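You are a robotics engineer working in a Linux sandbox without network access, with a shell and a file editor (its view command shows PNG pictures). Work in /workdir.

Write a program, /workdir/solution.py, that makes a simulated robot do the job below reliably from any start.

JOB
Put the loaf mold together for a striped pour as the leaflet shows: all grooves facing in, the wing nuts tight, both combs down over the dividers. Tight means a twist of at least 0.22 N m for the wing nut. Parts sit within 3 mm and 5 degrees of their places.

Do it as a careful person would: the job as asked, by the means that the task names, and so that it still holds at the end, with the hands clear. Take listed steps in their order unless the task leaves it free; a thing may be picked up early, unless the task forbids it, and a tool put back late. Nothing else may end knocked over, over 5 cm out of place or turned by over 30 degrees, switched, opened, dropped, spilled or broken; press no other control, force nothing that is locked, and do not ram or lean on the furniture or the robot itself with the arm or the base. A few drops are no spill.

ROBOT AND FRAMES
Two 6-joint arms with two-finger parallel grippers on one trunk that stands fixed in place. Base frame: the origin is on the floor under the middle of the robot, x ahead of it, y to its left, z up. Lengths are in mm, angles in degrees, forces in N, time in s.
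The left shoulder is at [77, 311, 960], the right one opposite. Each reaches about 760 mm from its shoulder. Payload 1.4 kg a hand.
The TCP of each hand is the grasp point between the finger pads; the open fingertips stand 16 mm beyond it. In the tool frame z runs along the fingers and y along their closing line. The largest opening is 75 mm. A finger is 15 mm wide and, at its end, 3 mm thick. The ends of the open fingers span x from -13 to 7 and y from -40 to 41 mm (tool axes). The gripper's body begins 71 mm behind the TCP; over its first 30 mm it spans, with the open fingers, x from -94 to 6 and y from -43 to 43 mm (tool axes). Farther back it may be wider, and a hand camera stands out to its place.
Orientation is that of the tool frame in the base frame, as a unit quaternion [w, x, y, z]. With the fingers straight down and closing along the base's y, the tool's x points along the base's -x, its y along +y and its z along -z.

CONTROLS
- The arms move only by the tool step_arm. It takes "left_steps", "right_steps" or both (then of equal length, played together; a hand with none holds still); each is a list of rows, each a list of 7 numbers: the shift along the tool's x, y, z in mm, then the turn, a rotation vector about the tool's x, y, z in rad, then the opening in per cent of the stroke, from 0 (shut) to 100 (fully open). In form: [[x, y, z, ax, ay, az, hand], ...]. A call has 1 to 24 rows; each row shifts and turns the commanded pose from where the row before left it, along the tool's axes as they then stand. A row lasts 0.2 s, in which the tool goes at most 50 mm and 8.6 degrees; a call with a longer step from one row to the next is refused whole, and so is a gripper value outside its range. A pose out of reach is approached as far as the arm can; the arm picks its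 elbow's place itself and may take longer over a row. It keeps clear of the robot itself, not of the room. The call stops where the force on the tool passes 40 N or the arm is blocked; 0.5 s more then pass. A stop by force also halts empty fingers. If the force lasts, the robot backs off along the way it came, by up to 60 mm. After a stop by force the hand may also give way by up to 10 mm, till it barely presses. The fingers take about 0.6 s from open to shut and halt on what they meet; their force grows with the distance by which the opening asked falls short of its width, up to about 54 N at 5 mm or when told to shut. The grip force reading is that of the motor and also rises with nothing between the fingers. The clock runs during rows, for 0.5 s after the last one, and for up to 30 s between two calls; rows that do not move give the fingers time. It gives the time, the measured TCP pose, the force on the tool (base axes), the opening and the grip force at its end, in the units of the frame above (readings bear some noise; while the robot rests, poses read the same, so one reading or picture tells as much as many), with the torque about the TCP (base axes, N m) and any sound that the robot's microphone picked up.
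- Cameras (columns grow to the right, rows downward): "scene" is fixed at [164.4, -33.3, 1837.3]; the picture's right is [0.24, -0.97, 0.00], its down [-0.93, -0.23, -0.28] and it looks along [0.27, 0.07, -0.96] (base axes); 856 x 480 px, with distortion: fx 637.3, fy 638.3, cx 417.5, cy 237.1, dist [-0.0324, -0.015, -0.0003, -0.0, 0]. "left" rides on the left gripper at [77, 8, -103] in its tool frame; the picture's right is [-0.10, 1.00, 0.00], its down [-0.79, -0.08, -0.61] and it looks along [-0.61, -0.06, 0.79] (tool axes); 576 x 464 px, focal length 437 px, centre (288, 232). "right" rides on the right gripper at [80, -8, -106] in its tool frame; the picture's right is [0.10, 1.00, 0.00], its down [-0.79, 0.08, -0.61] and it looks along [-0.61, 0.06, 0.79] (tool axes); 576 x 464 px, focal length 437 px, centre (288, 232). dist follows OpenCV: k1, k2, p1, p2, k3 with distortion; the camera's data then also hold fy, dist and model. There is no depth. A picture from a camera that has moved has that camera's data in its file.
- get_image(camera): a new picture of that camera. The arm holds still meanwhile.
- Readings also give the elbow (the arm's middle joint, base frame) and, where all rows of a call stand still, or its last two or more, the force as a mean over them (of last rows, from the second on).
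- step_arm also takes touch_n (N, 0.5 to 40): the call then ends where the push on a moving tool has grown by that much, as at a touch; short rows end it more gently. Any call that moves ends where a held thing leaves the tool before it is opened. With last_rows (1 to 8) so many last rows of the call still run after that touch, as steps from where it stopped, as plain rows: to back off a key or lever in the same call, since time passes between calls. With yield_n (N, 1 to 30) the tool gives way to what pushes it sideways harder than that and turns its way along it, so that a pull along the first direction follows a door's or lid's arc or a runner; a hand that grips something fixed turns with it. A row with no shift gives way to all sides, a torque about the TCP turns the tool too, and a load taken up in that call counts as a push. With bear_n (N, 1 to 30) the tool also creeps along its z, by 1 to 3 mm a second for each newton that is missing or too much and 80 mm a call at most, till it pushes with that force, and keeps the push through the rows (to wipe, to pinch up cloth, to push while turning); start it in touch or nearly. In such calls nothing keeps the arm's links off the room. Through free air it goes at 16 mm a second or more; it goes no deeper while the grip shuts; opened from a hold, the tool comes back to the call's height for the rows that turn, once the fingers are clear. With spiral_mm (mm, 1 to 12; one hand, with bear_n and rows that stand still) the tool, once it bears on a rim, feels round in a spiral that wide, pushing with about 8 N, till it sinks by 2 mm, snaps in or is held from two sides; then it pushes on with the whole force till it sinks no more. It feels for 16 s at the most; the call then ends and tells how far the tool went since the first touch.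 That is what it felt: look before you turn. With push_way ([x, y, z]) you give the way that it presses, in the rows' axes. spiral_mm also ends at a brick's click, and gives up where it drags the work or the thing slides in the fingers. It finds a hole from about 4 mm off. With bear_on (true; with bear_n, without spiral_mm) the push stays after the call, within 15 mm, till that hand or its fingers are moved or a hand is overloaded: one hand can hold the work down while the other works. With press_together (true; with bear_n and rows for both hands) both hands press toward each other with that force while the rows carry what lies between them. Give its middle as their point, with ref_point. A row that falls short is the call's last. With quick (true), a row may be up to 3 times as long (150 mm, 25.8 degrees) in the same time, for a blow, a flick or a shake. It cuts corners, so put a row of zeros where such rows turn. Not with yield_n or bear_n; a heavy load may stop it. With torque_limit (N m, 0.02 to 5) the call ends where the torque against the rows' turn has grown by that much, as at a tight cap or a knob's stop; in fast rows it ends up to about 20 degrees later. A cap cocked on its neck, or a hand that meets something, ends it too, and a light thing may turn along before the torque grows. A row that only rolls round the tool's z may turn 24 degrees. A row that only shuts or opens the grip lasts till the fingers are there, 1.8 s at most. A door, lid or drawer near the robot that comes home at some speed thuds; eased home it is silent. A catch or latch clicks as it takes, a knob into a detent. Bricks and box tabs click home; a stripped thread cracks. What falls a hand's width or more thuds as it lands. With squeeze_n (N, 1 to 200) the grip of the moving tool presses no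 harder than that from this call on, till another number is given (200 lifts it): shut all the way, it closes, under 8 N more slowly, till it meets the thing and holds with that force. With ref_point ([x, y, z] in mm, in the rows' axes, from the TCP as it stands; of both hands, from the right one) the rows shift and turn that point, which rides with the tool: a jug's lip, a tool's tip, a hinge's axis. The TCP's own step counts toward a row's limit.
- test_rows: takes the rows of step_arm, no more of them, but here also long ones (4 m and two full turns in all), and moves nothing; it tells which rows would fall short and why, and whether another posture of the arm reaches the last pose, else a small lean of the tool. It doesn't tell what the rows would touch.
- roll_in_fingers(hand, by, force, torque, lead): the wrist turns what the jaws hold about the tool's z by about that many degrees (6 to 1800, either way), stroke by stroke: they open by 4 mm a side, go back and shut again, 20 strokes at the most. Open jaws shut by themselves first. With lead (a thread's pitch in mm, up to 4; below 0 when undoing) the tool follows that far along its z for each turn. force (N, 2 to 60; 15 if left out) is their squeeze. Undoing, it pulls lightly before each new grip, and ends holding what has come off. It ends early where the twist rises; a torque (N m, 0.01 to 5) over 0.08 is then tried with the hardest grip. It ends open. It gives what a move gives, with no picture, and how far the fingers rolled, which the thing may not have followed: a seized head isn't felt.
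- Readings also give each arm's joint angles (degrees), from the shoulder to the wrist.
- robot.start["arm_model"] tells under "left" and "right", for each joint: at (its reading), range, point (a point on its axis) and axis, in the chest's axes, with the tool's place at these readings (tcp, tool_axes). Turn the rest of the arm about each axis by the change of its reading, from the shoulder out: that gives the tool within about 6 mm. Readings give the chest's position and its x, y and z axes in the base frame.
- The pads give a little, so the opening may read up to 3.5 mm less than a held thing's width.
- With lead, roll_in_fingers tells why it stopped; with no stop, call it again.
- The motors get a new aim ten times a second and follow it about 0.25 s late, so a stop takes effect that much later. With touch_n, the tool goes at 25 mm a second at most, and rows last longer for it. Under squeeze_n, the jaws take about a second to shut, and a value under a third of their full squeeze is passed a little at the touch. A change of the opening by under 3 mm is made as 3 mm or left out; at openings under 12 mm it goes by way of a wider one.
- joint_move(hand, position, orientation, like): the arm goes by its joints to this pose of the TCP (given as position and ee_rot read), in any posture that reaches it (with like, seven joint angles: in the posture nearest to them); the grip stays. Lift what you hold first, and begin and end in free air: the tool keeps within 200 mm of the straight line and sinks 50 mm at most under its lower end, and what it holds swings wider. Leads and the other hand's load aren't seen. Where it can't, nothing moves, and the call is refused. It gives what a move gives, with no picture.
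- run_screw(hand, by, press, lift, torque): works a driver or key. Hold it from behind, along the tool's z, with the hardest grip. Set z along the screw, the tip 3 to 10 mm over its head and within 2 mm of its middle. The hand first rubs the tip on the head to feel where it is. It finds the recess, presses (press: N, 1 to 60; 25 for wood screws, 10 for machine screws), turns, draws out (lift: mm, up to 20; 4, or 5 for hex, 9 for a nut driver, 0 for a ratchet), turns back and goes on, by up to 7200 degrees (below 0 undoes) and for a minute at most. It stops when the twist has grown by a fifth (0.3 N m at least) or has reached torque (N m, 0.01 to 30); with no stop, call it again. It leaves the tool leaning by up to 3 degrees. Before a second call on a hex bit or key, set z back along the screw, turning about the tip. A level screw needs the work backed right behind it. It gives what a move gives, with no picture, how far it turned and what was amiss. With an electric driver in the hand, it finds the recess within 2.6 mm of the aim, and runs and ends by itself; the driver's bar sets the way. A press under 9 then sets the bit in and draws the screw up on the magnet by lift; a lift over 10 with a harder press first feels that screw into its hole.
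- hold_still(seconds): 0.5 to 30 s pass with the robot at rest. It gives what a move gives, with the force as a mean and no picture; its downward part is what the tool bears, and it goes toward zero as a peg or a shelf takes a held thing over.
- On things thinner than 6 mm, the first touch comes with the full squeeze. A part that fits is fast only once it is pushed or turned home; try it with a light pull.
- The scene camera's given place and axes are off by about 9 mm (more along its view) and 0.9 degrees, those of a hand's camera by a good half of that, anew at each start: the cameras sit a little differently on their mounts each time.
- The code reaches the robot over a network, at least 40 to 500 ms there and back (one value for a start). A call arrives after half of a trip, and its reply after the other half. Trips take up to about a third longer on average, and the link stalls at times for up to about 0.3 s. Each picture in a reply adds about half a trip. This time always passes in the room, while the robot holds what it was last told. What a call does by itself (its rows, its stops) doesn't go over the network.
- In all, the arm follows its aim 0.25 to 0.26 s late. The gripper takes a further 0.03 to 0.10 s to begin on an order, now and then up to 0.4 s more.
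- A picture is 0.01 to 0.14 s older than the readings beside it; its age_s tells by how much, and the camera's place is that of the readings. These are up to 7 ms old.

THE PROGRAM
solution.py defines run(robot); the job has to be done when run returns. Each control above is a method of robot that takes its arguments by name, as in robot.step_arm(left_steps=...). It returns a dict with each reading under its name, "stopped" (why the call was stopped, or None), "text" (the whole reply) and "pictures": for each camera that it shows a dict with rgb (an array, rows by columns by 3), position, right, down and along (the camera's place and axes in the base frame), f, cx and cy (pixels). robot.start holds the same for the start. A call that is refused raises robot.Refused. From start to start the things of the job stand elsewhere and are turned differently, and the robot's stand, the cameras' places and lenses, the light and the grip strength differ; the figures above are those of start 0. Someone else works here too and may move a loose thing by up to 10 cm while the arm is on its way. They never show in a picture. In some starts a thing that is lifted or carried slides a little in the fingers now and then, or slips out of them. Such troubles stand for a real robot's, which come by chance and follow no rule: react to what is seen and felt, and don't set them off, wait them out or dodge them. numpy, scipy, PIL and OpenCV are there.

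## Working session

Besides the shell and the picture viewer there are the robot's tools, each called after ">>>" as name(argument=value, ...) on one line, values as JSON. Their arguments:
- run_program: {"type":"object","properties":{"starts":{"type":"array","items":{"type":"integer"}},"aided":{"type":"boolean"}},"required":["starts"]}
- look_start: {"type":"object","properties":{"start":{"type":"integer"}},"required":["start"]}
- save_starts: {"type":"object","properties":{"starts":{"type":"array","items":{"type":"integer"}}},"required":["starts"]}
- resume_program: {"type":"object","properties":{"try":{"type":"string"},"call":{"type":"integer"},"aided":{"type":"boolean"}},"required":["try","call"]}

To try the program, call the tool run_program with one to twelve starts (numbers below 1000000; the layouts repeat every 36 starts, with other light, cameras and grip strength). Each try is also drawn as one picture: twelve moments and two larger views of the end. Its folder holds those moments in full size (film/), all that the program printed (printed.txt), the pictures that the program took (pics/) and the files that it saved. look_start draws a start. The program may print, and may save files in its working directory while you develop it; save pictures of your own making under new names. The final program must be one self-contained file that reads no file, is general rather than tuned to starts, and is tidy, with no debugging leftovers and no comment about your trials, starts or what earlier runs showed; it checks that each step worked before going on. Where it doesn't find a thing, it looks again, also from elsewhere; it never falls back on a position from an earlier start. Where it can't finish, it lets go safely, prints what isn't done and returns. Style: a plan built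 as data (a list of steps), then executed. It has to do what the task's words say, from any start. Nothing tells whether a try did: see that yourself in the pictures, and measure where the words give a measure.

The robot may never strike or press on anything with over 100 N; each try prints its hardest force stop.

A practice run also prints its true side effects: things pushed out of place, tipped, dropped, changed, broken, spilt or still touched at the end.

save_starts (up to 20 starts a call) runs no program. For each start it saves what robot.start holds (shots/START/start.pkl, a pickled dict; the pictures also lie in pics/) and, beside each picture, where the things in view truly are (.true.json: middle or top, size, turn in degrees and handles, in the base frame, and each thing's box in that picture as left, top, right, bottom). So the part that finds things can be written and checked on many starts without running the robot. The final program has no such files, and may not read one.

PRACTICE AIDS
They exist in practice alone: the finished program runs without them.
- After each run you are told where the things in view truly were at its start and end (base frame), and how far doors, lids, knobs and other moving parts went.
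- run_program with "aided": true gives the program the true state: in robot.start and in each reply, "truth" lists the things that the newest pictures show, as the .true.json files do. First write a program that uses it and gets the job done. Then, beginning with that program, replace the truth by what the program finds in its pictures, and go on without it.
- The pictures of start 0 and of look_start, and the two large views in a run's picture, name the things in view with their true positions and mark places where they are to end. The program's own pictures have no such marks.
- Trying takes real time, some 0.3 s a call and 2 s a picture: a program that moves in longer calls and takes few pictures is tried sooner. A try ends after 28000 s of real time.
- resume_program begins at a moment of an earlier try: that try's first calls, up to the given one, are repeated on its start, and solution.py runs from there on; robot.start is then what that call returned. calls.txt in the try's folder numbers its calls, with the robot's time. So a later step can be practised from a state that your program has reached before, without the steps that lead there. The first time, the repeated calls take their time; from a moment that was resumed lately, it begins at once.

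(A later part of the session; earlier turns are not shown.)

```bash
cd /workdir && cat src/f_cell.py
```

```text
# ---------------------------------------------------------------- moving and looking

class Trouble(Exception):
    """A step did not go as planned."""


class NoWay(Trouble):
    """No clear route was found."""


def read_frame(reply, hand):
    w, x, y, z = reply[hand + '_ee_rot']
    return frame(Rotation.from_quat([x, y, z, w]).as_matrix(), reply[hand + '_position'])


def read_joints(reply, hand):
    q = inverse(hand, read_frame(reply, hand))
    return np.delete(reply[hand + '_joint angles'], 2) if q is None else q


def aim_after(stop, aims, measured):
    """The commanded pose once a call has stopped: after a touch it stays on its row's line."""
    row = re.search(r"row (\d+).*row's line", stop)
    if not row:
        return measured
    before, aim = aims[int(row[1]) - 1:int(row[1]) + 1]
    way = (aim - before)[:3, 3] + 1e-6 * Z
    return shifted(aim, way * ((measured - aim)[:3, 3] @ way) / (way @ way))


def scene_view(picture):
    return View(picture, Thing('camera', camera_frame(picture)), colour_cast(picture['rgb']))


class Arm:
    """One arm: where it is, where it was told to be, and what it holds."""

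    DEAD_BAND = np.array([0.2, 0.33, 0.22, 0.18, 0.22, 0.2])
    DROOP = np.array([0, 0.7, 0.7, 0.7, 0.7, 0])

    def __init__(self, hand, start, belief):
        self.hand, self.held, self.grip, self.hulls, self.fixes, self.tries = hand, None, None, {}, 0, 0
        self.tool = belief.add(Tool(hand, read_joints(start, hand)), np.diag(Tool.SPREAD ** 2))
        picture = start['pictures'][hand]
        self.camera = belief.add(Thing('camera', inv(read_frame(start, hand)) @ camera_frame(picture), self.tool), spread(6, 0.3))
        self.casts, self.lens = [colour_cast(picture['rgb'])], Lens(picture, None)
        self.aim, self.opening, self.gap, self.squeeze = read_frame(start, hand), STROKE, start[hand + '_finger_gap'], 0.0

    @property
    def T(self):
        return self.tool.T

    @property
    def q(self):
        return self.tool.q

    @property
    def load(self):
        return None if self.held is None else (self.held.shape, self.held.local)

    @property
    def taken(self):
        """The move that took the held part, with the grip as it has turned out."""
        return Move(0.0, self, self.held, Grip(inv(self.held.local), self.grip.way, self.grip.width), self.held.T)

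    def hull(self, gap):
        if round(gap) not in self.hulls:
            self.hulls[round(gap)] = gripper_shape(round(gap), self.camera.local[:3, 3]).hull
        return self.hulls[round(gap)]

    def boxes(self, q=None, gap=None):
        q = self.q if q is None else q
        T = self.tool.place(q)
        rows = [links(self.hand, q), placed(self.hull(gap or self.gap), T)]
        return np.vstack(rows + ([placed(self.held.shape.hull, T @ self.held.local)] if self.held else []))

    def droop(self, q):
        """By how much the joints hang behind their aim under the load in the hand."""
        T, points, axes = chain(self.hand, q)
        return self.DROOP * self.tool.load * 0.00981 * (np.cross(T[:3, 3] - points, Z) * axes).sum(1)


class Cell:
    """The robot, and what it knows of the table."""

    def __init__(self, robot):
        self.robot, self.belief, self.things = robot, Belief(), []
        self.arms = {hand: Arm(hand, robot.start, self.belief) for hand in SIDE}
        self.reply, self.view, self.table, self.rng = robot.start, None, Table(), np.random.default_rng(0)
        self.fixtures, self.clues, self.unseen, self.unknown = [], [], NO_BOXES, NO_BOXES
        self.site, self.watched, self.surveyed = None, False, False
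        self.table.add(scene_view(robot.start['pictures']['scene']), 1.0)

    def other(self, arm):
        return self.arms[OTHER[arm.hand]]

    def all(self, kind):
        return [thing for thing in self.things if thing.kind == kind]

    @property
    def base(self):
        return self.all('base')[0]

    def seated(self, kind):
        return [thing for thing in self.all(kind) if thing.seat]

    def loose(self, kind):
        return [thing for thing in self.all(kind) if not thing.parent]

    def occupant(self, seat):
        return next((thing for thing in self.things if thing.seat is seat), None)

    def floor(self, xy):
        """The height of the table, a board, the base or a fitted wall under these places."""
        z = np.full(len(xy), TABLE + BOARD_THICK / 2 * (len(self.all('board')) < 2))
        for slab in self.all('board') + self.all('base') + self.seated('wall'):
            x, y, height = slab.shape.hull[0, 1]
            z[(np.abs((xy - slab.T[:2, 3]) @ slab.T[:2, :2]) < [x, y]).all(1)] = TABLE + height + BASE_THICK * bool(slab.seat)
        return z

    def add(self, thing, S):
        self.things.append(thing)
        return self.belief.add(thing, S)

    def forget(self, thing):
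        self.things.remove(thing)
        self.belief.remove(thing)

    def obstacles(self, without=()):
        rows = [placed(STAND, np.eye(4)), self.table.boxes(), self.unseen, *self.fixtures]
        rows += [placed(t.shape.hull, t.T) for t in self.things if t not in without and not t.held]
        return np.vstack(rows)

    def swept(self):
        """The room that the base needs on its way to its site."""
        way = [] if self.site is None else stations(self.base.T, self.site, 30.0)
        return [placed(self.base.shape.hull + [[-8, -8, 0], [8, 8, 0]], T) for T in way]

    def space(self, arm, without=(), alone=False):
        """Free space for an arm; `alone` assumes that the other one has made way."""
        rows = self.obstacles(without)
        if not alone:
            rows = np.vstack([rows, self.other(arm).boxes() + np.array([0] * 3 + [8] * 3 + [0] * 9)])
        return Space(arm, rows)

    def send(self, orders, **options):
        """Play lists of (commanded frame, opening in mm), one per arm. Gives the reason for a stop, or None."""
        count = max(len(rows) for rows in orders.values())
        for first in range(0, count, 24):
            steps, aims = {}, {arm: [arm.aim] for arm in orders}
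            for arm, rows in orders.items():
                steps[arm.hand + '_steps'] = []
                for k in range(first, min(first + 24, count)):
                    T, opening = rows[min(k, len(rows) - 1)]
                    steps[arm.hand + '_steps'].append([*map(float, twist(inv(arm.aim) @ T)), float(np.clip(opening / STROKE * 100, 0, 100))])
                    arm.aim, arm.opening = T, opening
                    aims[arm].append(T)
            self.reply = self.robot.step_arm(**steps, **options)
            for arm in self.arms.values():
                self.belief.follow(arm.tool, read_joints(self.reply, arm.hand))
                arm.gap, arm.squeeze = self.reply[arm.hand + '_finger_gap'], self.reply[arm.hand + '_grasp_force']
            if self.reply['stopped']:
                for arm in orders:
                    arm.aim = aim_after(self.reply['stopped'], aims[arm], read_frame(self.reply, arm.hand))
                return self.reply['stopped']
        return None

    def rows_through(self, arm, waypoints, speed, opening=None):
        """Rows along joint waypoints, leading each joint by its dead band and its droop. Also gives the last lead."""
        opening = arm.opening if opening is None else opening
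        aim = inverse(arm.hand, arm.aim)
        lead = np.clip(aim - arm.q - arm.droop(arm.q), -arm.DEAD_BAND, arm.DEAD_BAND)
        rows, here = [], arm.q
        for q in waypoints:
            share = np.minimum(np.abs(q - here) / 0.12, 1)
            lead = lead + share * (np.sign(q - here) * arm.DEAD_BAND - lead)
            goal = q + lead + arm.droop(q)
            rows += [(T, opening) for T in joint_line(arm.hand, aim, goal, speed)]
            aim, here = goal, q
        return rows, lead

    def go(self, plans, speed=35.0, opening=None, free=True, **options):
        """Move arms through their joint waypoints. In `free` air, whatever they miss by corrects later aims."""
        made = {arm: self.rows_through(arm, waypoints, speed, opening) for arm, waypoints in plans.items()}
        stopped = self.send({arm: rows for arm, (rows, _) in made.items()}, **options)
        for arm, (_, lead) in made.items():
            if free and not stopped:
                arm.aim = between(arm.aim, forward(arm.hand, arm.q + lead + arm.droop(arm.q)), 0.6)
        return stopped

    def line(self, arm, T, step=12.0):
        """Joint waypoints on the straight way to a true pose."""
        mm, degrees = apart(arm.T, T)
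        n = max(1, math.ceil(max(mm / step, degrees / 6)))
        waypoints = [arm.tool.solve(between(arm.T, T, (k + 1) / n)) for k in range(n)]
        if min(slack(q) for q in waypoints) < 0:
            raise Trouble('a straight move leads out of reach')
        return waypoints

    def slide(self, arm, T, step=12.0, opening=None, free=True, **options):
        return self.go({arm: self.line(arm, T, step)}, 35.0, opening, free, **options)

    def travel(self, arm, goal, opening=None, without=()):
        """Go round everything to these joint readings."""
        gap = arm.gap if opening is None else max(arm.gap, opening)
        space, table = self.space(arm, without), self.table if arm.held else None
        route = next(filter(None, (space.route(arm.q, goal, gap, arm.load, *terms) for terms in ((table, 25), (table, 16), (None, 11)))), None)
        if route is None:
            raise NoWay(f'no way for the {arm.hand} arm')
        stopped = self.go({arm: route}, 35.0, opening)
        if stopped:
            raise Trouble(f'the {arm.hand} arm stopped: {stopped}')

    def fingers(self, arm, opening, **options):
        return self.send({arm: [(arm.aim, opening)] * 4}, **options)

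    def solids(self, but=None):
        solids = [(gripper_shape(arm.gap, None), arm.T) for arm in self.arms.values()]
        return solids + [(t.shape, t.T) for t in self.things if t is not but]

    def picture(self, arm):
        picture = self.robot.get_image(camera=arm.hand)['pictures'][arm.hand]
        if len(arm.casts) < 9:
            arm.casts.append(colour_cast(picture['rgb']))
        return View(picture, arm.camera, np.median(arm.casts, 0))

    def check_mount(self, arm, view):
        """The fingers in the picture tell where the camera truly sits."""
        fingers = Thing('fingers', np.eye(4), arm.tool)
        fingers.shape = gripper_shape(arm.gap)
        found, take = self.belief.measure(view, fingers, [], Trace(view, fingers.shape, fingers.T, []))
        if found.support > 0.6:
            take()

    def regard(self, view):
        """Fit everything known that the view shows, the plainest first. Gives each thing's match."""
        solids = self.solids()
        traces = {t: Trace(view, t.shape, t.T, [s for s in solids if s[0] is not t.shape or np.abs(s[1] - t.T).max() > 0]) for t in self.things}
        shown = [t for t in self.things if traces[t].seen > 8]
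        doubts = {t: traces[t].doubt(self.belief.covariance(t, view.camera)) for t in shown}
        matches = {}
        for thing in sorted(shown, key=lambda t: (doubts[t] + 2) / traces[t].seen):
            solids = self.solids(thing)
            trace = Trace(view, thing.shape, thing.T, solids)
            if trace.seen < 8 + 2 * min(10, trace.doubt(self.belief.covariance(thing, view.camera)) if trace.count else 0):
                continue
            found, take = self.belief.measure(view, thing, solids, trace)
            found.good = found.support > 0.55 and found.surprise < 40
            if found.good:
                take()
                thing.misses = 0
            elif found.seen > 25 and found.support < 0.4:
                thing.misses += 1
            matches[thing] = found
        return matches

    def look(self, arm):
        return self.regard(self.picture(arm))


def joint_line(hand, a, b, speed):
    """Tool frames between two sets of joint angles, spaced to suit a row."""
    n = 1
    while True:
        frames = [forward(hand, a + (b - a) * k / n) for k in range(n + 1)]
        worst = max(max(mm / speed, degrees / 8) for mm, degrees in map(apart, frames, frames[1:]))
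        if worst <= 1:
            return frames[1:]
        n = max(n + 1, int(n * min(worst, 4)))
```

```bash
cd /workdir && grep -n "STEP\|TROUBLE\|SWEEP\|DRAW\|REPORT" runs/034_start128/notes.txt | cut -c1-220 | head -60; echo; grep -n "STEP\|TROUBLE\|SWEEP\|DRAW\|REPORT" runs/034_start144/notes.txt | cut -c1-220 | head -70
```

```text
1:[0] STEP 0 find the parts cpu 0
168:[80] REPORT [off 8] +leaflet[633. -98.] table 177.5,-697.5
169:[80] STEP 1 stand up the wing nuts cpu 84
206:[162] TROUBLE lost sight of a nut
239:[216] STEP 2 draw the base within reach cpu 135
256:[287] STEP 3 stand up the remaining wing nuts cpu 146
257:[287] DRAW divider [ 396.04 -310.19  791.27] [ 456.02 -312.66  748.82]
262:[301] DRAW divider [ 395.79 -349.93  791.15] [ 469.79 -352.59  748.74]
267:[315] DRAW comb [ 410.48 -407.    767.4 ] [ 484.56 -408.01  748.77]
272:[329] STEP 4 fit long wall 1 cpu 179
300:[387] STEP 5 fit long wall 2 cpu 184
317:[423] STEP 6 fit end plate 1 cpu 186
334:[459] STEP 7 fit end plate 2 cpu 189
340:[468] TROUBLE lost sight of a plate
375:[530] STEP 8 start wing nut 1 cpu 196
386:[559] STEP 9 tighten wing nut 1 cpu 199
426:[680] STEP 10 start wing nut 2 cpu 202
440:[718] STEP 11 tighten wing nut 2 cpu 205
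479:[834] STEP 12 start wing nut 3 cpu 208
492:[864] STEP 13 tighten wing nut 3 cpu 210
531:[976] STEP 14 start wing nut 4 cpu 213
532:[976] TROUBLE no nut can be taken hold of
534:[980] TROUBLE no nut can be taken hold of
536:[984] TROUBLE no nut can be taken hold of
538:[988] TROUBLE no nut can be taken hold of
540:[992] TROUBLE no nut can be taken hold of
542:[996] TROUBLE no nut can be taken hold of
544:[1000] TROUBLE no nut can be taken hold of
546:[1004] TROUBLE no nut can be taken hold of
548:[1008] TROUBLE no nut can be taken hold of
550:[1012] TROUBLE no nut can be taken hold of

1:[0] STEP 0 find the parts cpu 0
176:[91] REPORT [off 11] table 267.5,-532.5
177:[91] STEP 1 stand up the wing nuts cpu 78
226:[211] STEP 2 draw the base within reach cpu 106
231:[230] STEP 3 stand up the remaining wing nuts cpu 110
232:[230] DRAW divider [ 494.64 -191.48  790.96] [ 420.61 -192.88  748.55]
237:[244] DRAW divider [ 494.65 -151.4   790.86] [ 420.62 -152.77  748.43]
242:[258] DRAW comb [ 509.25 -248.59  767.21] [ 435.3  -248.38  748.04]
247:[272] DRAW divider [ 494.74 -111.33  790.89] [ 420.75 -112.68  748.39]
252:[286] DRAW comb [ 509.01 -293.73  767.23] [ 449.03 -293.66  748.18]
257:[300] STEP 4 fit long wall 1 cpu 149
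276:[341] STEP 5 fit long wall 2 cpu 152
315:[427] STEP 6 fit end plate 1 cpu 158
334:[467] STEP 7 fit end plate 2 cpu 161
355:[512] STEP 8 start wing nut 1 cpu 165
366:[541] STEP 9 tighten wing nut 1 cpu 169
401:[654] STEP 10 start wing nut 2 cpu 172
420:[702] STEP 11 tighten wing nut 2 cpu 176
459:[817] STEP 12 start wing nut 3 cpu 178
484:[878] TROUBLE a nut does not take on its thread
501:[924] STEP 13 tighten wing nut 3 cpu 187
541:[1042] STEP 14 start wing nut 4 cpu 190
542:[1042] TROUBLE no nut can be taken hold of
544:[1046] TROUBLE no nut can be taken hold of
546:[1050] TROUBLE no nut can be taken hold of
548:[1054] TROUBLE no nut can be taken hold of
550:[1058] SWEEP nut [ 631.29 -182.3   747.6 ] [ 640.48 -162.35  747.66]
557:[1074] TROUBLE no nut can be taken hold of
559:[1082] TROUBLE no nut can be taken hold of
561:[1089] TROUBLE no nut can be taken hold of
563:[1093] TROUBLE no nut can be taken hold of
565:[1097] TROUBLE no nut can be taken hold of
567:[1101] TROUBLE no nut can be taken hold of
```

```bash
cd /workdir && cat exp/t_state.py exp/t_why.py tools/dev.py; ls runs/034_start144/ckpt | head -50; ls runs/034_start144 | head -20
```

```text
import sys; A=sys.argv[1:]; sys.argv=['x']
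exec(open('/workdir/exp/t_full.py').read())
c=undump(open(folder(A[0])+f'/ckpt/{int(A[1]):04d}.pkl','rb').read())[0]; c.__class__=TOP()
for nut in c.loose('nut'):
    if upright(nut.T): continue
    t0=time.time(); P=Planner(c,nut); R=P.rough_takes()
    print(nut.middle.round(),round(heading(nut.T[:3,0])),round(nut.T[2,2],2),len(P.takes),len(R),[(show(m),m.grip.width) for m in R[:6]],f'{time.time()-t0:.1f}s')
    if not R: m=P.sweep(); print('  sweep',m and ((m.rest-nut.T)[:2,3].round(),show(m)),f'{time.time()-t0:.1f}s')
import sys; A=sys.argv[1:]; sys.argv=['x']
exec(open('/workdir/exp/t_full.py').read())
c=undump(open(folder(A[0])+f'/ckpt/{int(A[1]):04d}.pkl','rb').read())[0]; c.__class__=TOP()
nut=min(c.loose('nut'),key=lambda n:np.linalg.norm(n.middle[:2]-eval(A[2])))
P=Planner(c,nut); rows=[]
for g in grips('nut',nut.T,True):
  for arm,sp in P.spaces.items():
    T=g.at(nut.T); q=arm.tool.solve(T); top=arm.tool.solve(shifted(T,LIFT*Z))
    if min(slack(q),slack(top))<=4: continue
    m=min(sp.room(q,g.opening,None,12)-3,sp.room(top,g.opening,None,12)-6)
    rows.append((m,g,arm,T,sp))
rows.sort(key=lambda r:-r[0])
for w in (35.,34.,11.5):
  for m,g,arm,T,sp in [r for r in rows if r[1].width==w][:5]:
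    H=placed(arm.hull(g.opening),T)
    lim=sorted((round(separation(H[i:i+1],sp.obstacles[j:j+1],12),1),i,j) for i in range(len(H)) for j in range(len(sp.obstacles)) )[:4]
    print(w,round(m,1),arm.hand[0],'z',T[:3,2].round(2),'y',T[:3,1].round(2),'x',T[:3,0].round(2),[(float(a),i,sp.obstacles[j,:3].round().astype(int).tolist()) for a,i,j in lim])
print([(t.kind,t.middle.round().tolist()) for t in c.things if t.kind in('base','divider','board')])
# development harness: exec'd after the sources, inside module 'sol'
import os,copy,traceback
class Spy:
    def __init__(s,robot,n=0): s.r=robot; s.start=robot.start; s.Refused=robot.Refused; s.n=n; s.truth=robot.start.get('truth'); s.log=open('replies.txt','w')
    def __getattr__(s,k):
        f=getattr(s.r,k)
        def g(**a):
            s.n+=1; r=f(**a)
            if r.get('truth'): s.truth=r['truth']
            if k!='get_image':
                s.log.write(f"#{s.n} {k} { {x:(len(v) if isinstance(v,list) and x.endswith('steps') else v) for x,v in a.items()} }\n{r['text']}\n"); s.log.flush()
            return r
        return g
TAG=['']
def note(*a):
    with open('notes.txt','a') as f: print(f'[{CELL[0].robot.n}]' if CELL else '',*a,file=f)
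CELL=[]
_regard=Cell.regard
def regard(self,view,*a,**k):
    raw=dump(self) if RAW else None
    m=_regard(self,view,*a,**k)
    os.makedirs('dbg',exist_ok=True); n=self.robot.n
    im=overlay(view,self.things,[(gripper_shape(a.gap),a.T) for a in self.arms.values()])
    cv2.putText(im,f'{n} {view.camera.parent.hand[0] if view.camera.parent else "s"} {TAG[0]}',(3,im.shape[0]-6),0,0.5,(0,255,255),1)
    cv2.imwrite(f'dbg/{n:04d}.jpg',im,[1,88])
    if raw: pickle.dump((raw,view.picture,view.camera.parent.hand if view.camera.parent else 'scene'),open(f'dbg/{n:04d}.pkl','wb'))
    with open('looks.txt','a') as f:
        print(n,TAG[0],' '.join(f"{t.kind[:3]}{self.things.index(t)}:{x.support:.2f}/{x.seen:.0f}/{getattr(x,'surprise',0):.0f}{'' if x.good else '!'}" for t,x in m.items()),file=f)
    return m
Cell.regard=regard
RAW=True
_vinit=View.__init__
def vinit(self,picture,*a,**k): self.picture=picture; _vinit(self,picture,*a,**k)
View.__init__=vinit
def dump(cell,extra=None):
    fs={k:cell.__dict__.pop(k) for k,v in list(cell.__dict__.items()) if callable(v)}
    try: return dump0(cell,extra)
    finally: cell.__dict__.update(fs)
def dump0(cell,extra=None):
    r,rep=cell.robot,cell.reply; vw=getattr(cell,'view',None); cell.view=None; cell.robot=None; cell.reply={k:v for k,v in rep.items() if k!='pictures'}
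    hs={a:a.hulls for a in cell.arms.values()}
    for a in hs: a.hulls={}
    try: return pickle.dumps((cell,extra,r.n))
    finally:
        cell.robot,cell.reply,cell.view=r,rep,vw
        for a,h in hs.items(): a.hulls=h
def ckpt(cell,extra=None):
    os.makedirs('ckpt',exist_ok=True); open(f'ckpt/{cell.robot.n:04d}.pkl','wb').write(dump(cell,extra)); 
def undump(b):
    cell,extra,n=pickle.loads(b)
    cell.__dict__.setdefault('unseen',np.zeros((0,15))); cell.__dict__.setdefault('unknown',placed(UNSEEN,np.eye(4))); cell.__dict__.setdefault('surveyed',not len(cell.unseen))
    if 'clips' in cell.__dict__: cell.fixtures=cell.__dict__.pop('clips')
    for a in cell.arms.values(): a.__dict__.setdefault('tries',0); a.__dict__.setdefault('squeeze',20)
    for t in cell.things:
        t.__dict__.setdefault('ends',np.zeros(2)); t.__dict__.setdefault('drawn',False); t.__dict__.setdefault('eyes',[]); t.__dict__.setdefault('votes',0)
        if t.kind in SHAPES: t.shape=SHAPES[t.kind]
    return cell,extra,n
def restore(robot,run,n):
    f=folder(run)+f'/ckpt/{n:04d}.pkl'
    cell,extra,n=undump(open(f,'rb').read() if os.path.exists(f) else pickle.load(open(folder(run)+f'/dbg/{n:04d}.pkl','rb'))[0])
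    cell.robot=Spy(robot,n); CELL[:]=[cell]; cell.__class__=TOP()
    for t in cell.things:
        if t.seat: t.seat=next(s for s in WALL_SEATS+PLATE_SEATS+NUT_SEATS+DIVIDER_SEATS+COMB_SEATS if s.name==t.seat.name)
    return cell,extra
def start_no(): return int(os.getcwd().split('start')[-1].split('_')[0])
def TOP():
    c=Cell
    while c.__subclasses__(): c=c.__subclasses__()[0]
    return c
def truth_cell(robot):
    cell=TOP()(Spy(robot)); CELL[:]=[cell]
    for t in all_truth(start_no()):
        k,T=truth_pose(t)
        up=inv(frame(T[:3,:3]))
        S=spread([2,2,.3],[.1,.1,2],up) if k not in('nut',) and t['tilt']<1 else spread(2,8 if k=='nut' else 3)
        cell.add(Thing(k,T),S)
    cell.mark_clips(); cell.surveyed=True
    return cell
def report(c,s):
    out=[]; left=list(c.things); A=[];B=[]
    for t in all_truth(s):
        k,T=truth_pose(t); m=apply(T,SHAPES[k].middle)
        for x in left:
            if x.kind==k and k in('base','board','plate') and np.linalg.norm(x.middle-m)<60: A.append(m[:2]);B.append(x.middle[:2])
    A=np.array(A);B=np.array(B);a=(A-A.mean(0))@[1,1j];b=(B-B.mean(0))@[1,1j];R=turn(Z,np.degrees(np.angle((b*a.conj()).sum())));W=frame(R,[*(B.mean(0)-R[:2,:2]@A.mean(0)),0]); out.append(f'[off {np.linalg.norm(A.mean(0)-B.mean(0)):.0f}]')
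    for t in all_truth(s):
        k,T=truth_pose(t); T=W@T; m=apply(T,SHAPES[k].middle)
        th=min([x for x in left if x.kind==k],key=lambda x:np.linalg.norm(x.middle-m),default=None)
        if th is None or np.linalg.norm(th.middle-m)>25: out.append(f'NO-{k}{m[:2].round()}'); continue
        left.remove(th); d=np.linalg.norm(th.middle-m); a=min(apart(th.T,T@frame(turn(ax,180 if ax is not None else 0) if ax is not None else None))[1] for ax in (None,X,Y,Z))
        fl=k in('wall','plate','comb') and upright(T) and (not upright(th.T) or k!='comb' and th.T[:3,1]@T[:3,1]<0)
        if d>8 or a>(28 if k=='nut' else 5) or fl: out.append(f'{k}:{d:.0f}/{a:.0f}{"F" if fl else ""}')
    return ' '.join(out+[f'+{x.kind}{x.middle[:2].round()}' for x in left])+f' table {c.table.near},{c.table.right}'
def tell(cell,kind):
    cell.robot.get_image(camera='scene')
    for t in cell.robot.truth or []:
        if t['name'].endswith(kind): note('   truth',t['name'],t['centre'],'yaw',t['yaw'],'tilt',t['tilt'],t['foot_top_z'],{k:v for k,v in t.items() if k not in('name','centre','size','yaw','tilt','foot_top_z','box')})
def feel(cell,arm):
    r=cell.reply; h=arm.hand
    return f"p{arm.T[:3,3].round(1)} aim-read{(arm.aim[:3,3]-read_frame(r,h)[:3,3]).round(1)} F{np.array(r[h+'_force'])} M{np.array(r[h+'_wrist_torque'])} gap {arm.gap} g {r[h+'_grasp_force']} {r['stopped'] or ''}"
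0000.pkl
0091.pkl
0211.pkl
0230.pkl
0300.pkl
0341.pkl
0427.pkl
0467.pkl
0512.pkl
0541.pkl
0654.pkl
0702.pkl
0817.pkl
0924.pkl
1042.pkl
calls.txt
ckpt
dbg
film
film.png
looks.txt
notes.txt
pics
printed.txt
replies.txt
solution.py
```

```bash
cd /workdir && cat src/b_shapes.py
```

```text
# ---------------------------------------------------------------- shapes of the parts

TABLE = 740.0
BOARD_THICK, BASE_THICK, WALL_HIGH = 8.0, 21.0, 70.0
STUD_X, STUD_Y, STUD_TOP = 78.0, 61.0, 98.0
GROOVE_X, NOTCH_X, NOTCH_DEEP, LANE = 107.0, 33.0, 8.0, 25.0
HUB_RADIUS, HUB_HIGH, WING_THICK = 7.5, 9.6, 3.0
WING = [(7.3, 2.9), (11.6, 4.7), (17.1, 11.2), (17.5, 14.0), (16.0, 18.3), (13.2, 19.2), (9.8, 18.4), (5.6, 9.8)]
BOTH = (-1, 1)
FAR = 999.0


class Shape:
    """Solid boxes, convex edges with their two face normals, and upright rods."""

    def __init__(self, colour, boxes, edges=(), normals=(), rods=(), rounding=0.0):
        self.colour, self.rods, self.rounding = colour, list(rods), rounding
        self.boxes = np.array(boxes, float).reshape(-1, 2, 3)
        self.edges = np.array(edges, float).reshape(-1, 2, 3)
        self.normals = np.array(normals, float).reshape(-1, 2, 3)
        self.bounds = np.array([self.boxes[:, 0].min(0), self.boxes[:, 1].max(0)])
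        self.hull = self.bounds[None]

    @property
    def middle(self):
        return self.bounds.mean(0)

    @property
    def corners(self):
        return np.array([[self.bounds[i, 0], self.bounds[j, 1], self.bounds[k, 2]]
                         for i in (0, 1) for j in (0, 1) for k in (0, 1)])

    def lowest(self, down):
        """The point of the outline on which the shape rests if this is the way down."""
        points = self.edges.reshape(-1, 3)
        return points[(points @ down).argmax()]

    def add_edges(self, edges, normals):
        self.edges = np.concatenate([self.edges, edges])
        self.normals = np.concatenate([self.normals, normals])

    def add_ring(self, centre, radius, face, rim=False, sides=12):
        """The mouth of an upright hole, or the rim of an upright cylinder, on the face with this normal."""
        points = np.array([centre + radius * 1.02 * level(360 * k / sides) for k in range(sides + 1)])
        self.add_edges(np.stack([points[:-1], points[1:]], 1),
                       [[face, level(360 * (k + 0.5) / sides) if rim else face] for k in range(sides)])


def joined(items):
    """Merge (low, high, tag) items that continue each other along one axis."""
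    for k in (2, 1, 0):
        rest = [j for j in range(3) if j != k]
        merged = []
        for lo, hi, tag in sorted(items, key=lambda it: it[0][k]):
            for m in merged:
                if m[2] == tag and m[1][k] == lo[k] and all(m[0][j] == lo[j] and m[1][j] == hi[j] for j in rest):
                    m[1][k] = hi[k]
                    break
            else:
                merged.append((list(lo), list(hi), tag))
        items = merged
    return items


def carved(colour, length, thickness, height, rounding=0.0, cuts=()):
    """A block standing on z = 0, less the given boxes."""
    lo, hi = [-length / 2, -thickness / 2, 0.0], [length / 2, thickness / 2, height]
    g = [sorted({lo[k], hi[k]} | {min(max(c[j][k], lo[k]), hi[k]) for c in cuts for j in (0, 1)}) for k in range(3)]
    mid = np.stack(np.meshgrid(*[(np.array(a[1:]) + a[:-1]) / 2 for a in g], indexing='ij'), -1)
    solid = np.ones(mid.shape[:3], bool)
    for a, b in cuts:
        solid &= ~((mid > a) & (mid < b)).all(-1)
    cells = [([g[k][c[k]] for k in range(3)], [g[k][c[k] + 1] for k in range(3)], 0) for c in np.argwhere(solid)]
    lines = []
    for k in range(3):
        a, b = (k + 1) % 3, (k + 2) % 3
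        M = np.transpose(np.pad(solid, 1), (k, a, b)).astype(int)[1:-1]
        count = M[:, :-1, :-1] + M[:, 1:, :-1] + M[:, :-1, 1:] + M[:, 1:, 1:]
        for i, j, m in np.argwhere(count == 1):
            p = np.zeros((2, 3))
            p[:, k], p[:, a], p[:, b] = g[k][i:i + 2], g[a][j], g[b][m]
            n = np.zeros((2, 3))
            n[0, a] = 1 if M[i, j, m:m + 2].any() else -1
            n[1, b] = 1 if M[i, j:j + 2, m].any() else -1
            lines.append((p[0], p[1], tuple(n.ravel())))
    lines = joined(lines)
    return Shape(colour, [c[:2] for c in joined(cells)], [e[:2] for e in lines], [e[2] for e in lines], rounding=rounding)


def cut(x, width, y=(-FAR, FAR), z=(-FAR, FAR)):
    return [x - width / 2, y[0], z[0]], [x + width / 2, y[1], z[1]]


def wall_shape():
    wall = carved('white', 250, 22, WALL_HIGH, 0.0, [cut(s * GROOVE_X, 13, y=(-FAR, -5)) for s in BOTH] +
                  [cut(s * NOTCH_X, 9.5, z=(WALL_HIGH - NOTCH_DEEP, FAR)) for s in BOTH])
    for s in BOTH:
        wall.add_ring(np.array([s * STUD_X, 0, WALL_HIGH]), 3.85, Z)
        wall.add_ring(np.array([s * STUD_X, 0, 0]), 3.85, -Z)
    return wall


def base_shape():
    slab = carved('white', 270, 160, BASE_THICK)
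    studs = [(i * STUD_X, j * STUD_Y, BASE_THICK, STUD_TOP - 1, 2.85) for i in BOTH for j in BOTH]
    boxes = [slab.boxes[0]] + [[[x - 2, y - 2, BASE_THICK], [x + 2, y + 2, STUD_TOP]] for x, y, *_ in studs]
    base = Shape('white', boxes, slab.edges, slab.normals, studs, 0.7)
    base.hull = base.boxes + [[-1, -1, 0], [1, 1, 0]]
    return base


def nut_shape():
    half = WING_THICK / 2
    boxes = [[[-a, -b, 0], [a, b, HUB_HIGH]] for a, b in ((6.7, 3), (5.1, 5.1), (3, 6.7))]
    for s in BOTH:
        for r0, r1, z0, z1 in ((7, 11.5, 5, 12), (9, 15, 9, 16), (11, 17.1, 12, 15), (10.5, 16, 15, 18.8)):
            boxes.append([[min(s * r0, s * r1), -half, z0], [max(s * r0, s * r1), half, z1]])
    nut = Shape('metal', boxes, rods=[(0, 0, 0, HUB_HIGH, HUB_RADIUS)])
    for s in BOTH:
        points = np.array([[s * r, 0, z] for r, z in WING])
            outward = s * unit(np.cross(Y, b - a))
            nut.add_edges([[a + t * half * Y, b + t * half * Y] for t in BOTH], [[t * Y, outward] for t in BOTH])
    for z, face in ((0, -Z), (HUB_HIGH, Z)):
        nut.add_ring(z * Z, HUB_RADIUS, face, rim=True, sides=16)
        nut.add_ring(z * Z, 3.0, face, sides=8)
    nut.bounds = np.array([[-17.5, -HUB_RADIUS, 0], [17.5, HUB_RADIUS, 19.2]])
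    nut.hull = np.array([[[-HUB_RADIUS, -HUB_RADIUS, 0], [HUB_RADIUS, HUB_RADIUS, HUB_HIGH]], [[-17.5, -half, 4], [17.5, half, 19.2]]])
    return nut


def leaflet_shape():
    leaflet = carved('white', 420, 2, 297)
    leaflet.hull = np.array([[[-214, -8, -10], [214, 120, 302]]], float)
    return leaflet


# Every part stands on z = 0 with its length along x and its grooves, if any, toward -y.
SHAPES = {
    'base': base_shape(),
    'wall': wall_shape(),
    'plate': carved('teal', 110.6, 11.8, WALL_HIGH, 0.25, [cut(k * LANE, 5, y=(-FAR, -0.8)) for k in (-1, 0, 1)]),
    'divider': carved('pink', 209, 3, 85, 0.3),
    'comb': carved('yellow', 144, 8, 38, 0.7, [cut(k * LANE, 5.4, z=(-FAR, 24)) for k in (-1, 0, 1)]),
    'nut': nut_shape(),
    'board': carved('blue', 280, 240, BOARD_THICK, 1.2),
    'leaflet': leaflet_shape(),
}
KILOGRAMS = {'wall': 0.35, 'plate': 0.08, 'divider': 0.06, 'comb': 0.04, 'nut': 0.02, 'base': 0.0}


# ---------------------------------------------------------------- shape of the gripper

STROKE, TIP = 75.0, 15.6
# A finger's outer front edge, inner back edge and inner front edge: x, distance from the pad, z.
FINGER_OUTER = [(6.7, 2.2, 13.4), (6.7, 3.05, 10), (6.8, 4.2, 3), (6.9, 5.55, -5), (7.0, 7.1, -14), (7.2, 11.05, -24),
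                (7.3, 15.5, -35), (7.5, 20.0, -46)]
FINGER_BACK = [(-5.1, 0, 13.4), (-8.0, 0, 10), (-12.7, 0, 5), (-18.25, 0.1, -1), (-23.3, 0.4, -7), (-28.4, 0.7, -13),
               (-33.5, 1.0, -19), (-38.5, 1.3, -25)]
FINGER_INNER = [(6.7, 0, 13.4), (6.9, 0.35, -5), (7.3, 2.2, -35)]
# Slabs that enclose a finger: upper z, lower z, reach toward -x, thickness.
FINGER_SLABS = [(14.5, 10, 8, 3.2), (10, 4, 14, 4.3), (4, -4, 21, 5.7), (-4, -14, 30, 7.4), (-14, -22, 37, 10.5),
                (-22, -30, 45, 13.8), (-30, -38, 56, 17), (-38, -48, 74, 21), (-48, -71, 94, 26)]
FINGER_REACH = np.array([5.1, 9, 17, 28, 40, 50, 59, 69, 80])
HAND_BOXES = [([-94, -50, -101], [10, 50, -62]), ([-84, -40, -205], [-6, 40, -101])]


def gripper_shape(gap, camera=None):
    """Both fingers and the palm in the tool frame; with the camera's place, also the camera and its arm."""
    boxes, edges, normals = [], [], []
    for s in BOTH:
        A, B, C = (np.array(line) * [1, s, 1] + s * gap / 2 * Y for line in (FINGER_OUTER, FINGER_BACK, FINGER_INNER))
        edges += [[A[0], C[0]], [C[0], B[0]], C[:2], C[1:]]
        normals += [[X, Z], [-s * Y, Z], [X, -s * Y], [X, -s * Y]]
        for k in range(len(A) - 1):
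            edges += [A[k:k + 2], B[k:k + 2]]
            normals += [[X, s * unit(np.cross(X, A[k + 1] - A[k]))], [-s * Y, unit(np.cross(Y, B[k + 1] - B[k]))]]
        for hi, lo, back, thick in FINGER_SLABS:
            inner, outer = s * gap / 2, s * (gap / 2 + thick)
            boxes.append([[-back, min(inner, outer), lo], [7.5, max(inner, outer), hi]])
    boxes += HAND_BOXES
    if camera is not None:
        boxes += [[camera + [-18, -18, -30], camera + [20, 18, 8]], [[-6, -18, -160], [camera[0], 18, -112]]]
    gripper = Shape('dark', boxes, edges, normals)
    gripper.hull = gripper.boxes.copy()
    for fingers in np.split(gripper.hull[:2 * len(FINGER_SLABS)], 2):
        fingers[:, 0, 0], fingers[0, 1, 2] = -FINGER_REACH, TIP
    return gripper
```

```bash
cd /workdir && cat exp/t_full.py | head -80; python exp/t_state.py 34_144 1042; python exp/t_why.py 34_144 1042 '631,-182'; ls runs/034_start144/film
```

```text
__name__='x'
exec(open('/workdir/exp/t_base.py').read())
lean=lambda m:round(math.degrees(math.acos(min(1,-(m.thing.T@m.grip.local)[2,2]))))
show=lambda m:f'{m.arm.hand[0]}{lean(m)}({m.cost:.0f})'
def note(*a): pass
def fake(c,out):
    def take(m):
        out.append(m.thing.kind[0]+show(m)+'~'*int(m.grip.width==ASKEW_SPAN)); m.thing.local,m.thing.parent=inv(m.grip.local),m.arm.tool; m.arm.held,m.arm.grip,m.arm.tries=m.thing,m.grip,0
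    def put(m): out[-1]+='>'; m.thing.local,m.thing.parent,m.arm.held=m.rest,None,None
    def seat(m,s): out[-1]+='!'; m.thing.local=m.thing.nominal=m.pose; m.thing.parent,m.thing.seat,m.arm.held=c.base,s,None
    def over(m): out[-1]+=f'H({m.cost:.0f})'; c.other(m.arm).held=None; m.thing.local,m.thing.parent=inv(m.grip.local),m.arm.tool; m.arm.held,m.arm.grip,m.arm.tries=m.thing,m.grip,0
    def sweep(m): out.append(f'SWEEP{m.thing.middle[:2].round()}{(m.rest-m.thing.T)[:2,3].round()}'+show(m)); m.thing.local=m.rest
    c.take,c.put_down,c.insert,c.start_nut,c.hand_over,c.sweep=take,put,seat,seat,over,sweep
    def draw(m): out.append(f'DRAW{m.thing.kind[0]}{(m.rest-m.thing.T)[:2,3].round()}'); m.thing.local=m.rest; m.thing.drawn=True
    c.draw=draw
    c.tow=lambda site:setattr(c.base,'local',site)
if len(sys.argv)>1 and sys.argv[0].endswith('t_full.py'):
  for s in eval(sys.argv[1]):
    c=offline_cell(s,eval(sys.argv[2]) if len(sys.argv)>2 else (0,0)); c.surveyed=True; out=[]; t0=time.time(); fake(c,out)
    c.stand_nuts(False); out.append("|"); c.place_base(); out.append("|"); c.stand_nuts(True); out.append("|")
    for seat in SEATS:
        if not c.loose(seat.kind): out.append('?'); continue
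        try: c.fit(seat)
        except Trouble as e:
            out.append(f'FAIL {e} {[t.middle.round() for t in c.loose(seat.kind)]}')
            for a in c.arms.values(): a.held=None
    print(s,c.base.T[:2,3].round(),f'{site_cost(c.base.T):.0f}',' '.join(out),f'{time.time()-t0:.0f}s',flush=True)
[ 631. -182.  748.] 69 -0.01 0 0 [] 2.3s
  sweep None 4.5s
35.0 -19.8 r z [ 0.75 -0.29 -0.59] y [0.36 0.93 0.  ] x [-0.55  0.21 -0.81] [(-14.8, 21, [422, -150, 791]), (-13.7, 21, [422, -111, 791]), (-11.0, 20, [422, -150, 791]), (-7.9, 20, [469, -208, 740])]
35.0 -22.4 r z [ 0.63 -0.37 -0.68] y [ 0.36  0.92 -0.17] x [-0.69  0.13 -0.71] [(-19.4, 21, [422, -111, 791]), (-14.1, 18, [992, 0, 865]), (-13.1, 17, [992, 0, 865]), (-10.0, 16, [992, 0, 865])]
35.0 -22.5 r z [ 0.67 -0.26 -0.69] y [0.36 0.93 0.  ] x [-0.65  0.25 -0.72] [(-14.8, 21, [422, -150, 791]), (-13.7, 20, [422, -150, 791]), (-9.5, 21, [422, -111, 791]), (-7.3, 17, [992, 0, 865])]
35.0 -23.3 r z [ 0.72 -0.39 -0.58] y [ 0.36  0.92 -0.17] x [-0.6   0.08 -0.8 ] [(-19.5, 21, [422, -111, 791]), (-8.3, 20, [422, -150, 791]), (-6.5, 20, [422, -111, 791]), (-6.2, 20, [469, -208, 740])]
35.0 -25.3 r z [ 0.59 -0.23 -0.77] y [0.36 0.93 0.  ] x [-0.72  0.28 -0.64] [(-19.3, 18, [992, 0, 865]), (-17.5, 17, [992, 0, 865]), (-16.5, 20, [422, -150, 791]), (-14.8, 21, [422, -150, 791])]
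11.5 -4.8 r z [ 0.59  0.45 -0.67] y [-0.81  0.31 -0.5 ] x [ 0.02 -0.83 -0.55] [(1.2, 0, [992, 0, 865]), (2.3, 16, [568, -193, 757]), (3.3, 18, [421, -191, 791]), (3.6, 1, [992, 0, 865])]
11.5 -4.9 r z [ 0.59  0.39 -0.71] y [-0.81  0.31 -0.5 ] x [-0.03 -0.87 -0.5 ] [(1.1, 0, [992, 0, 865]), (3.4, 1, [992, 0, 865]), (4.6, 18, [421, -191, 791]), (4.7, 16, [568, -193, 757])]
11.5 -5.1 r z [ 0.48  0.59 -0.65] y [-0.88  0.34 -0.34] x [-0.02 -0.74 -0.68] [(0.9, 0, [992, 0, 865]), (2.5, 1, [992, 0, 865]), (4.0, 2, [992, 0, 865]), (5.8, 18, [992, 0, 865])]
11.5 -5.2 r z [ 0.58  0.55 -0.6 ] y [-0.81  0.31 -0.5 ] x [ 0.09 -0.78 -0.62] [(0.1, 18, [421, -191, 791]), (0.8, 0, [992, 0, 865]), (1.1, 16, [568, -193, 757]), (3.2, 1, [992, 0, 865])]
11.5 -5.2 r z [ 0.58  0.28 -0.76] y [-0.81  0.31 -0.5 ] x [-0.1  -0.91 -0.41] [(0.8, 0, [992, 0, 865]), (2.8, 1, [992, 0, 865]), (4.3, 2, [992, 0, 865]), (5.6, 18, [421, -191, 791])]
[('base', [346.0, 108.0, 789.0]), ('divider', [422.0, -111.0, 791.0]), ('divider', [422.0, -150.0, 791.0]), ('board', [469.0, -208.0, 744.0]), ('divider', [421.0, -191.0, 791.0]), ('board', [474.0, 395.0, 744.0])]
00_0s.png
01_49s.png
02_124s.png
03_200s.png
04_281s.png
05_452s.png
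06_638s.png
07_980s.png
08_1149s.png
09_1343s.png
10_1659s.png
11_1917s.png
```

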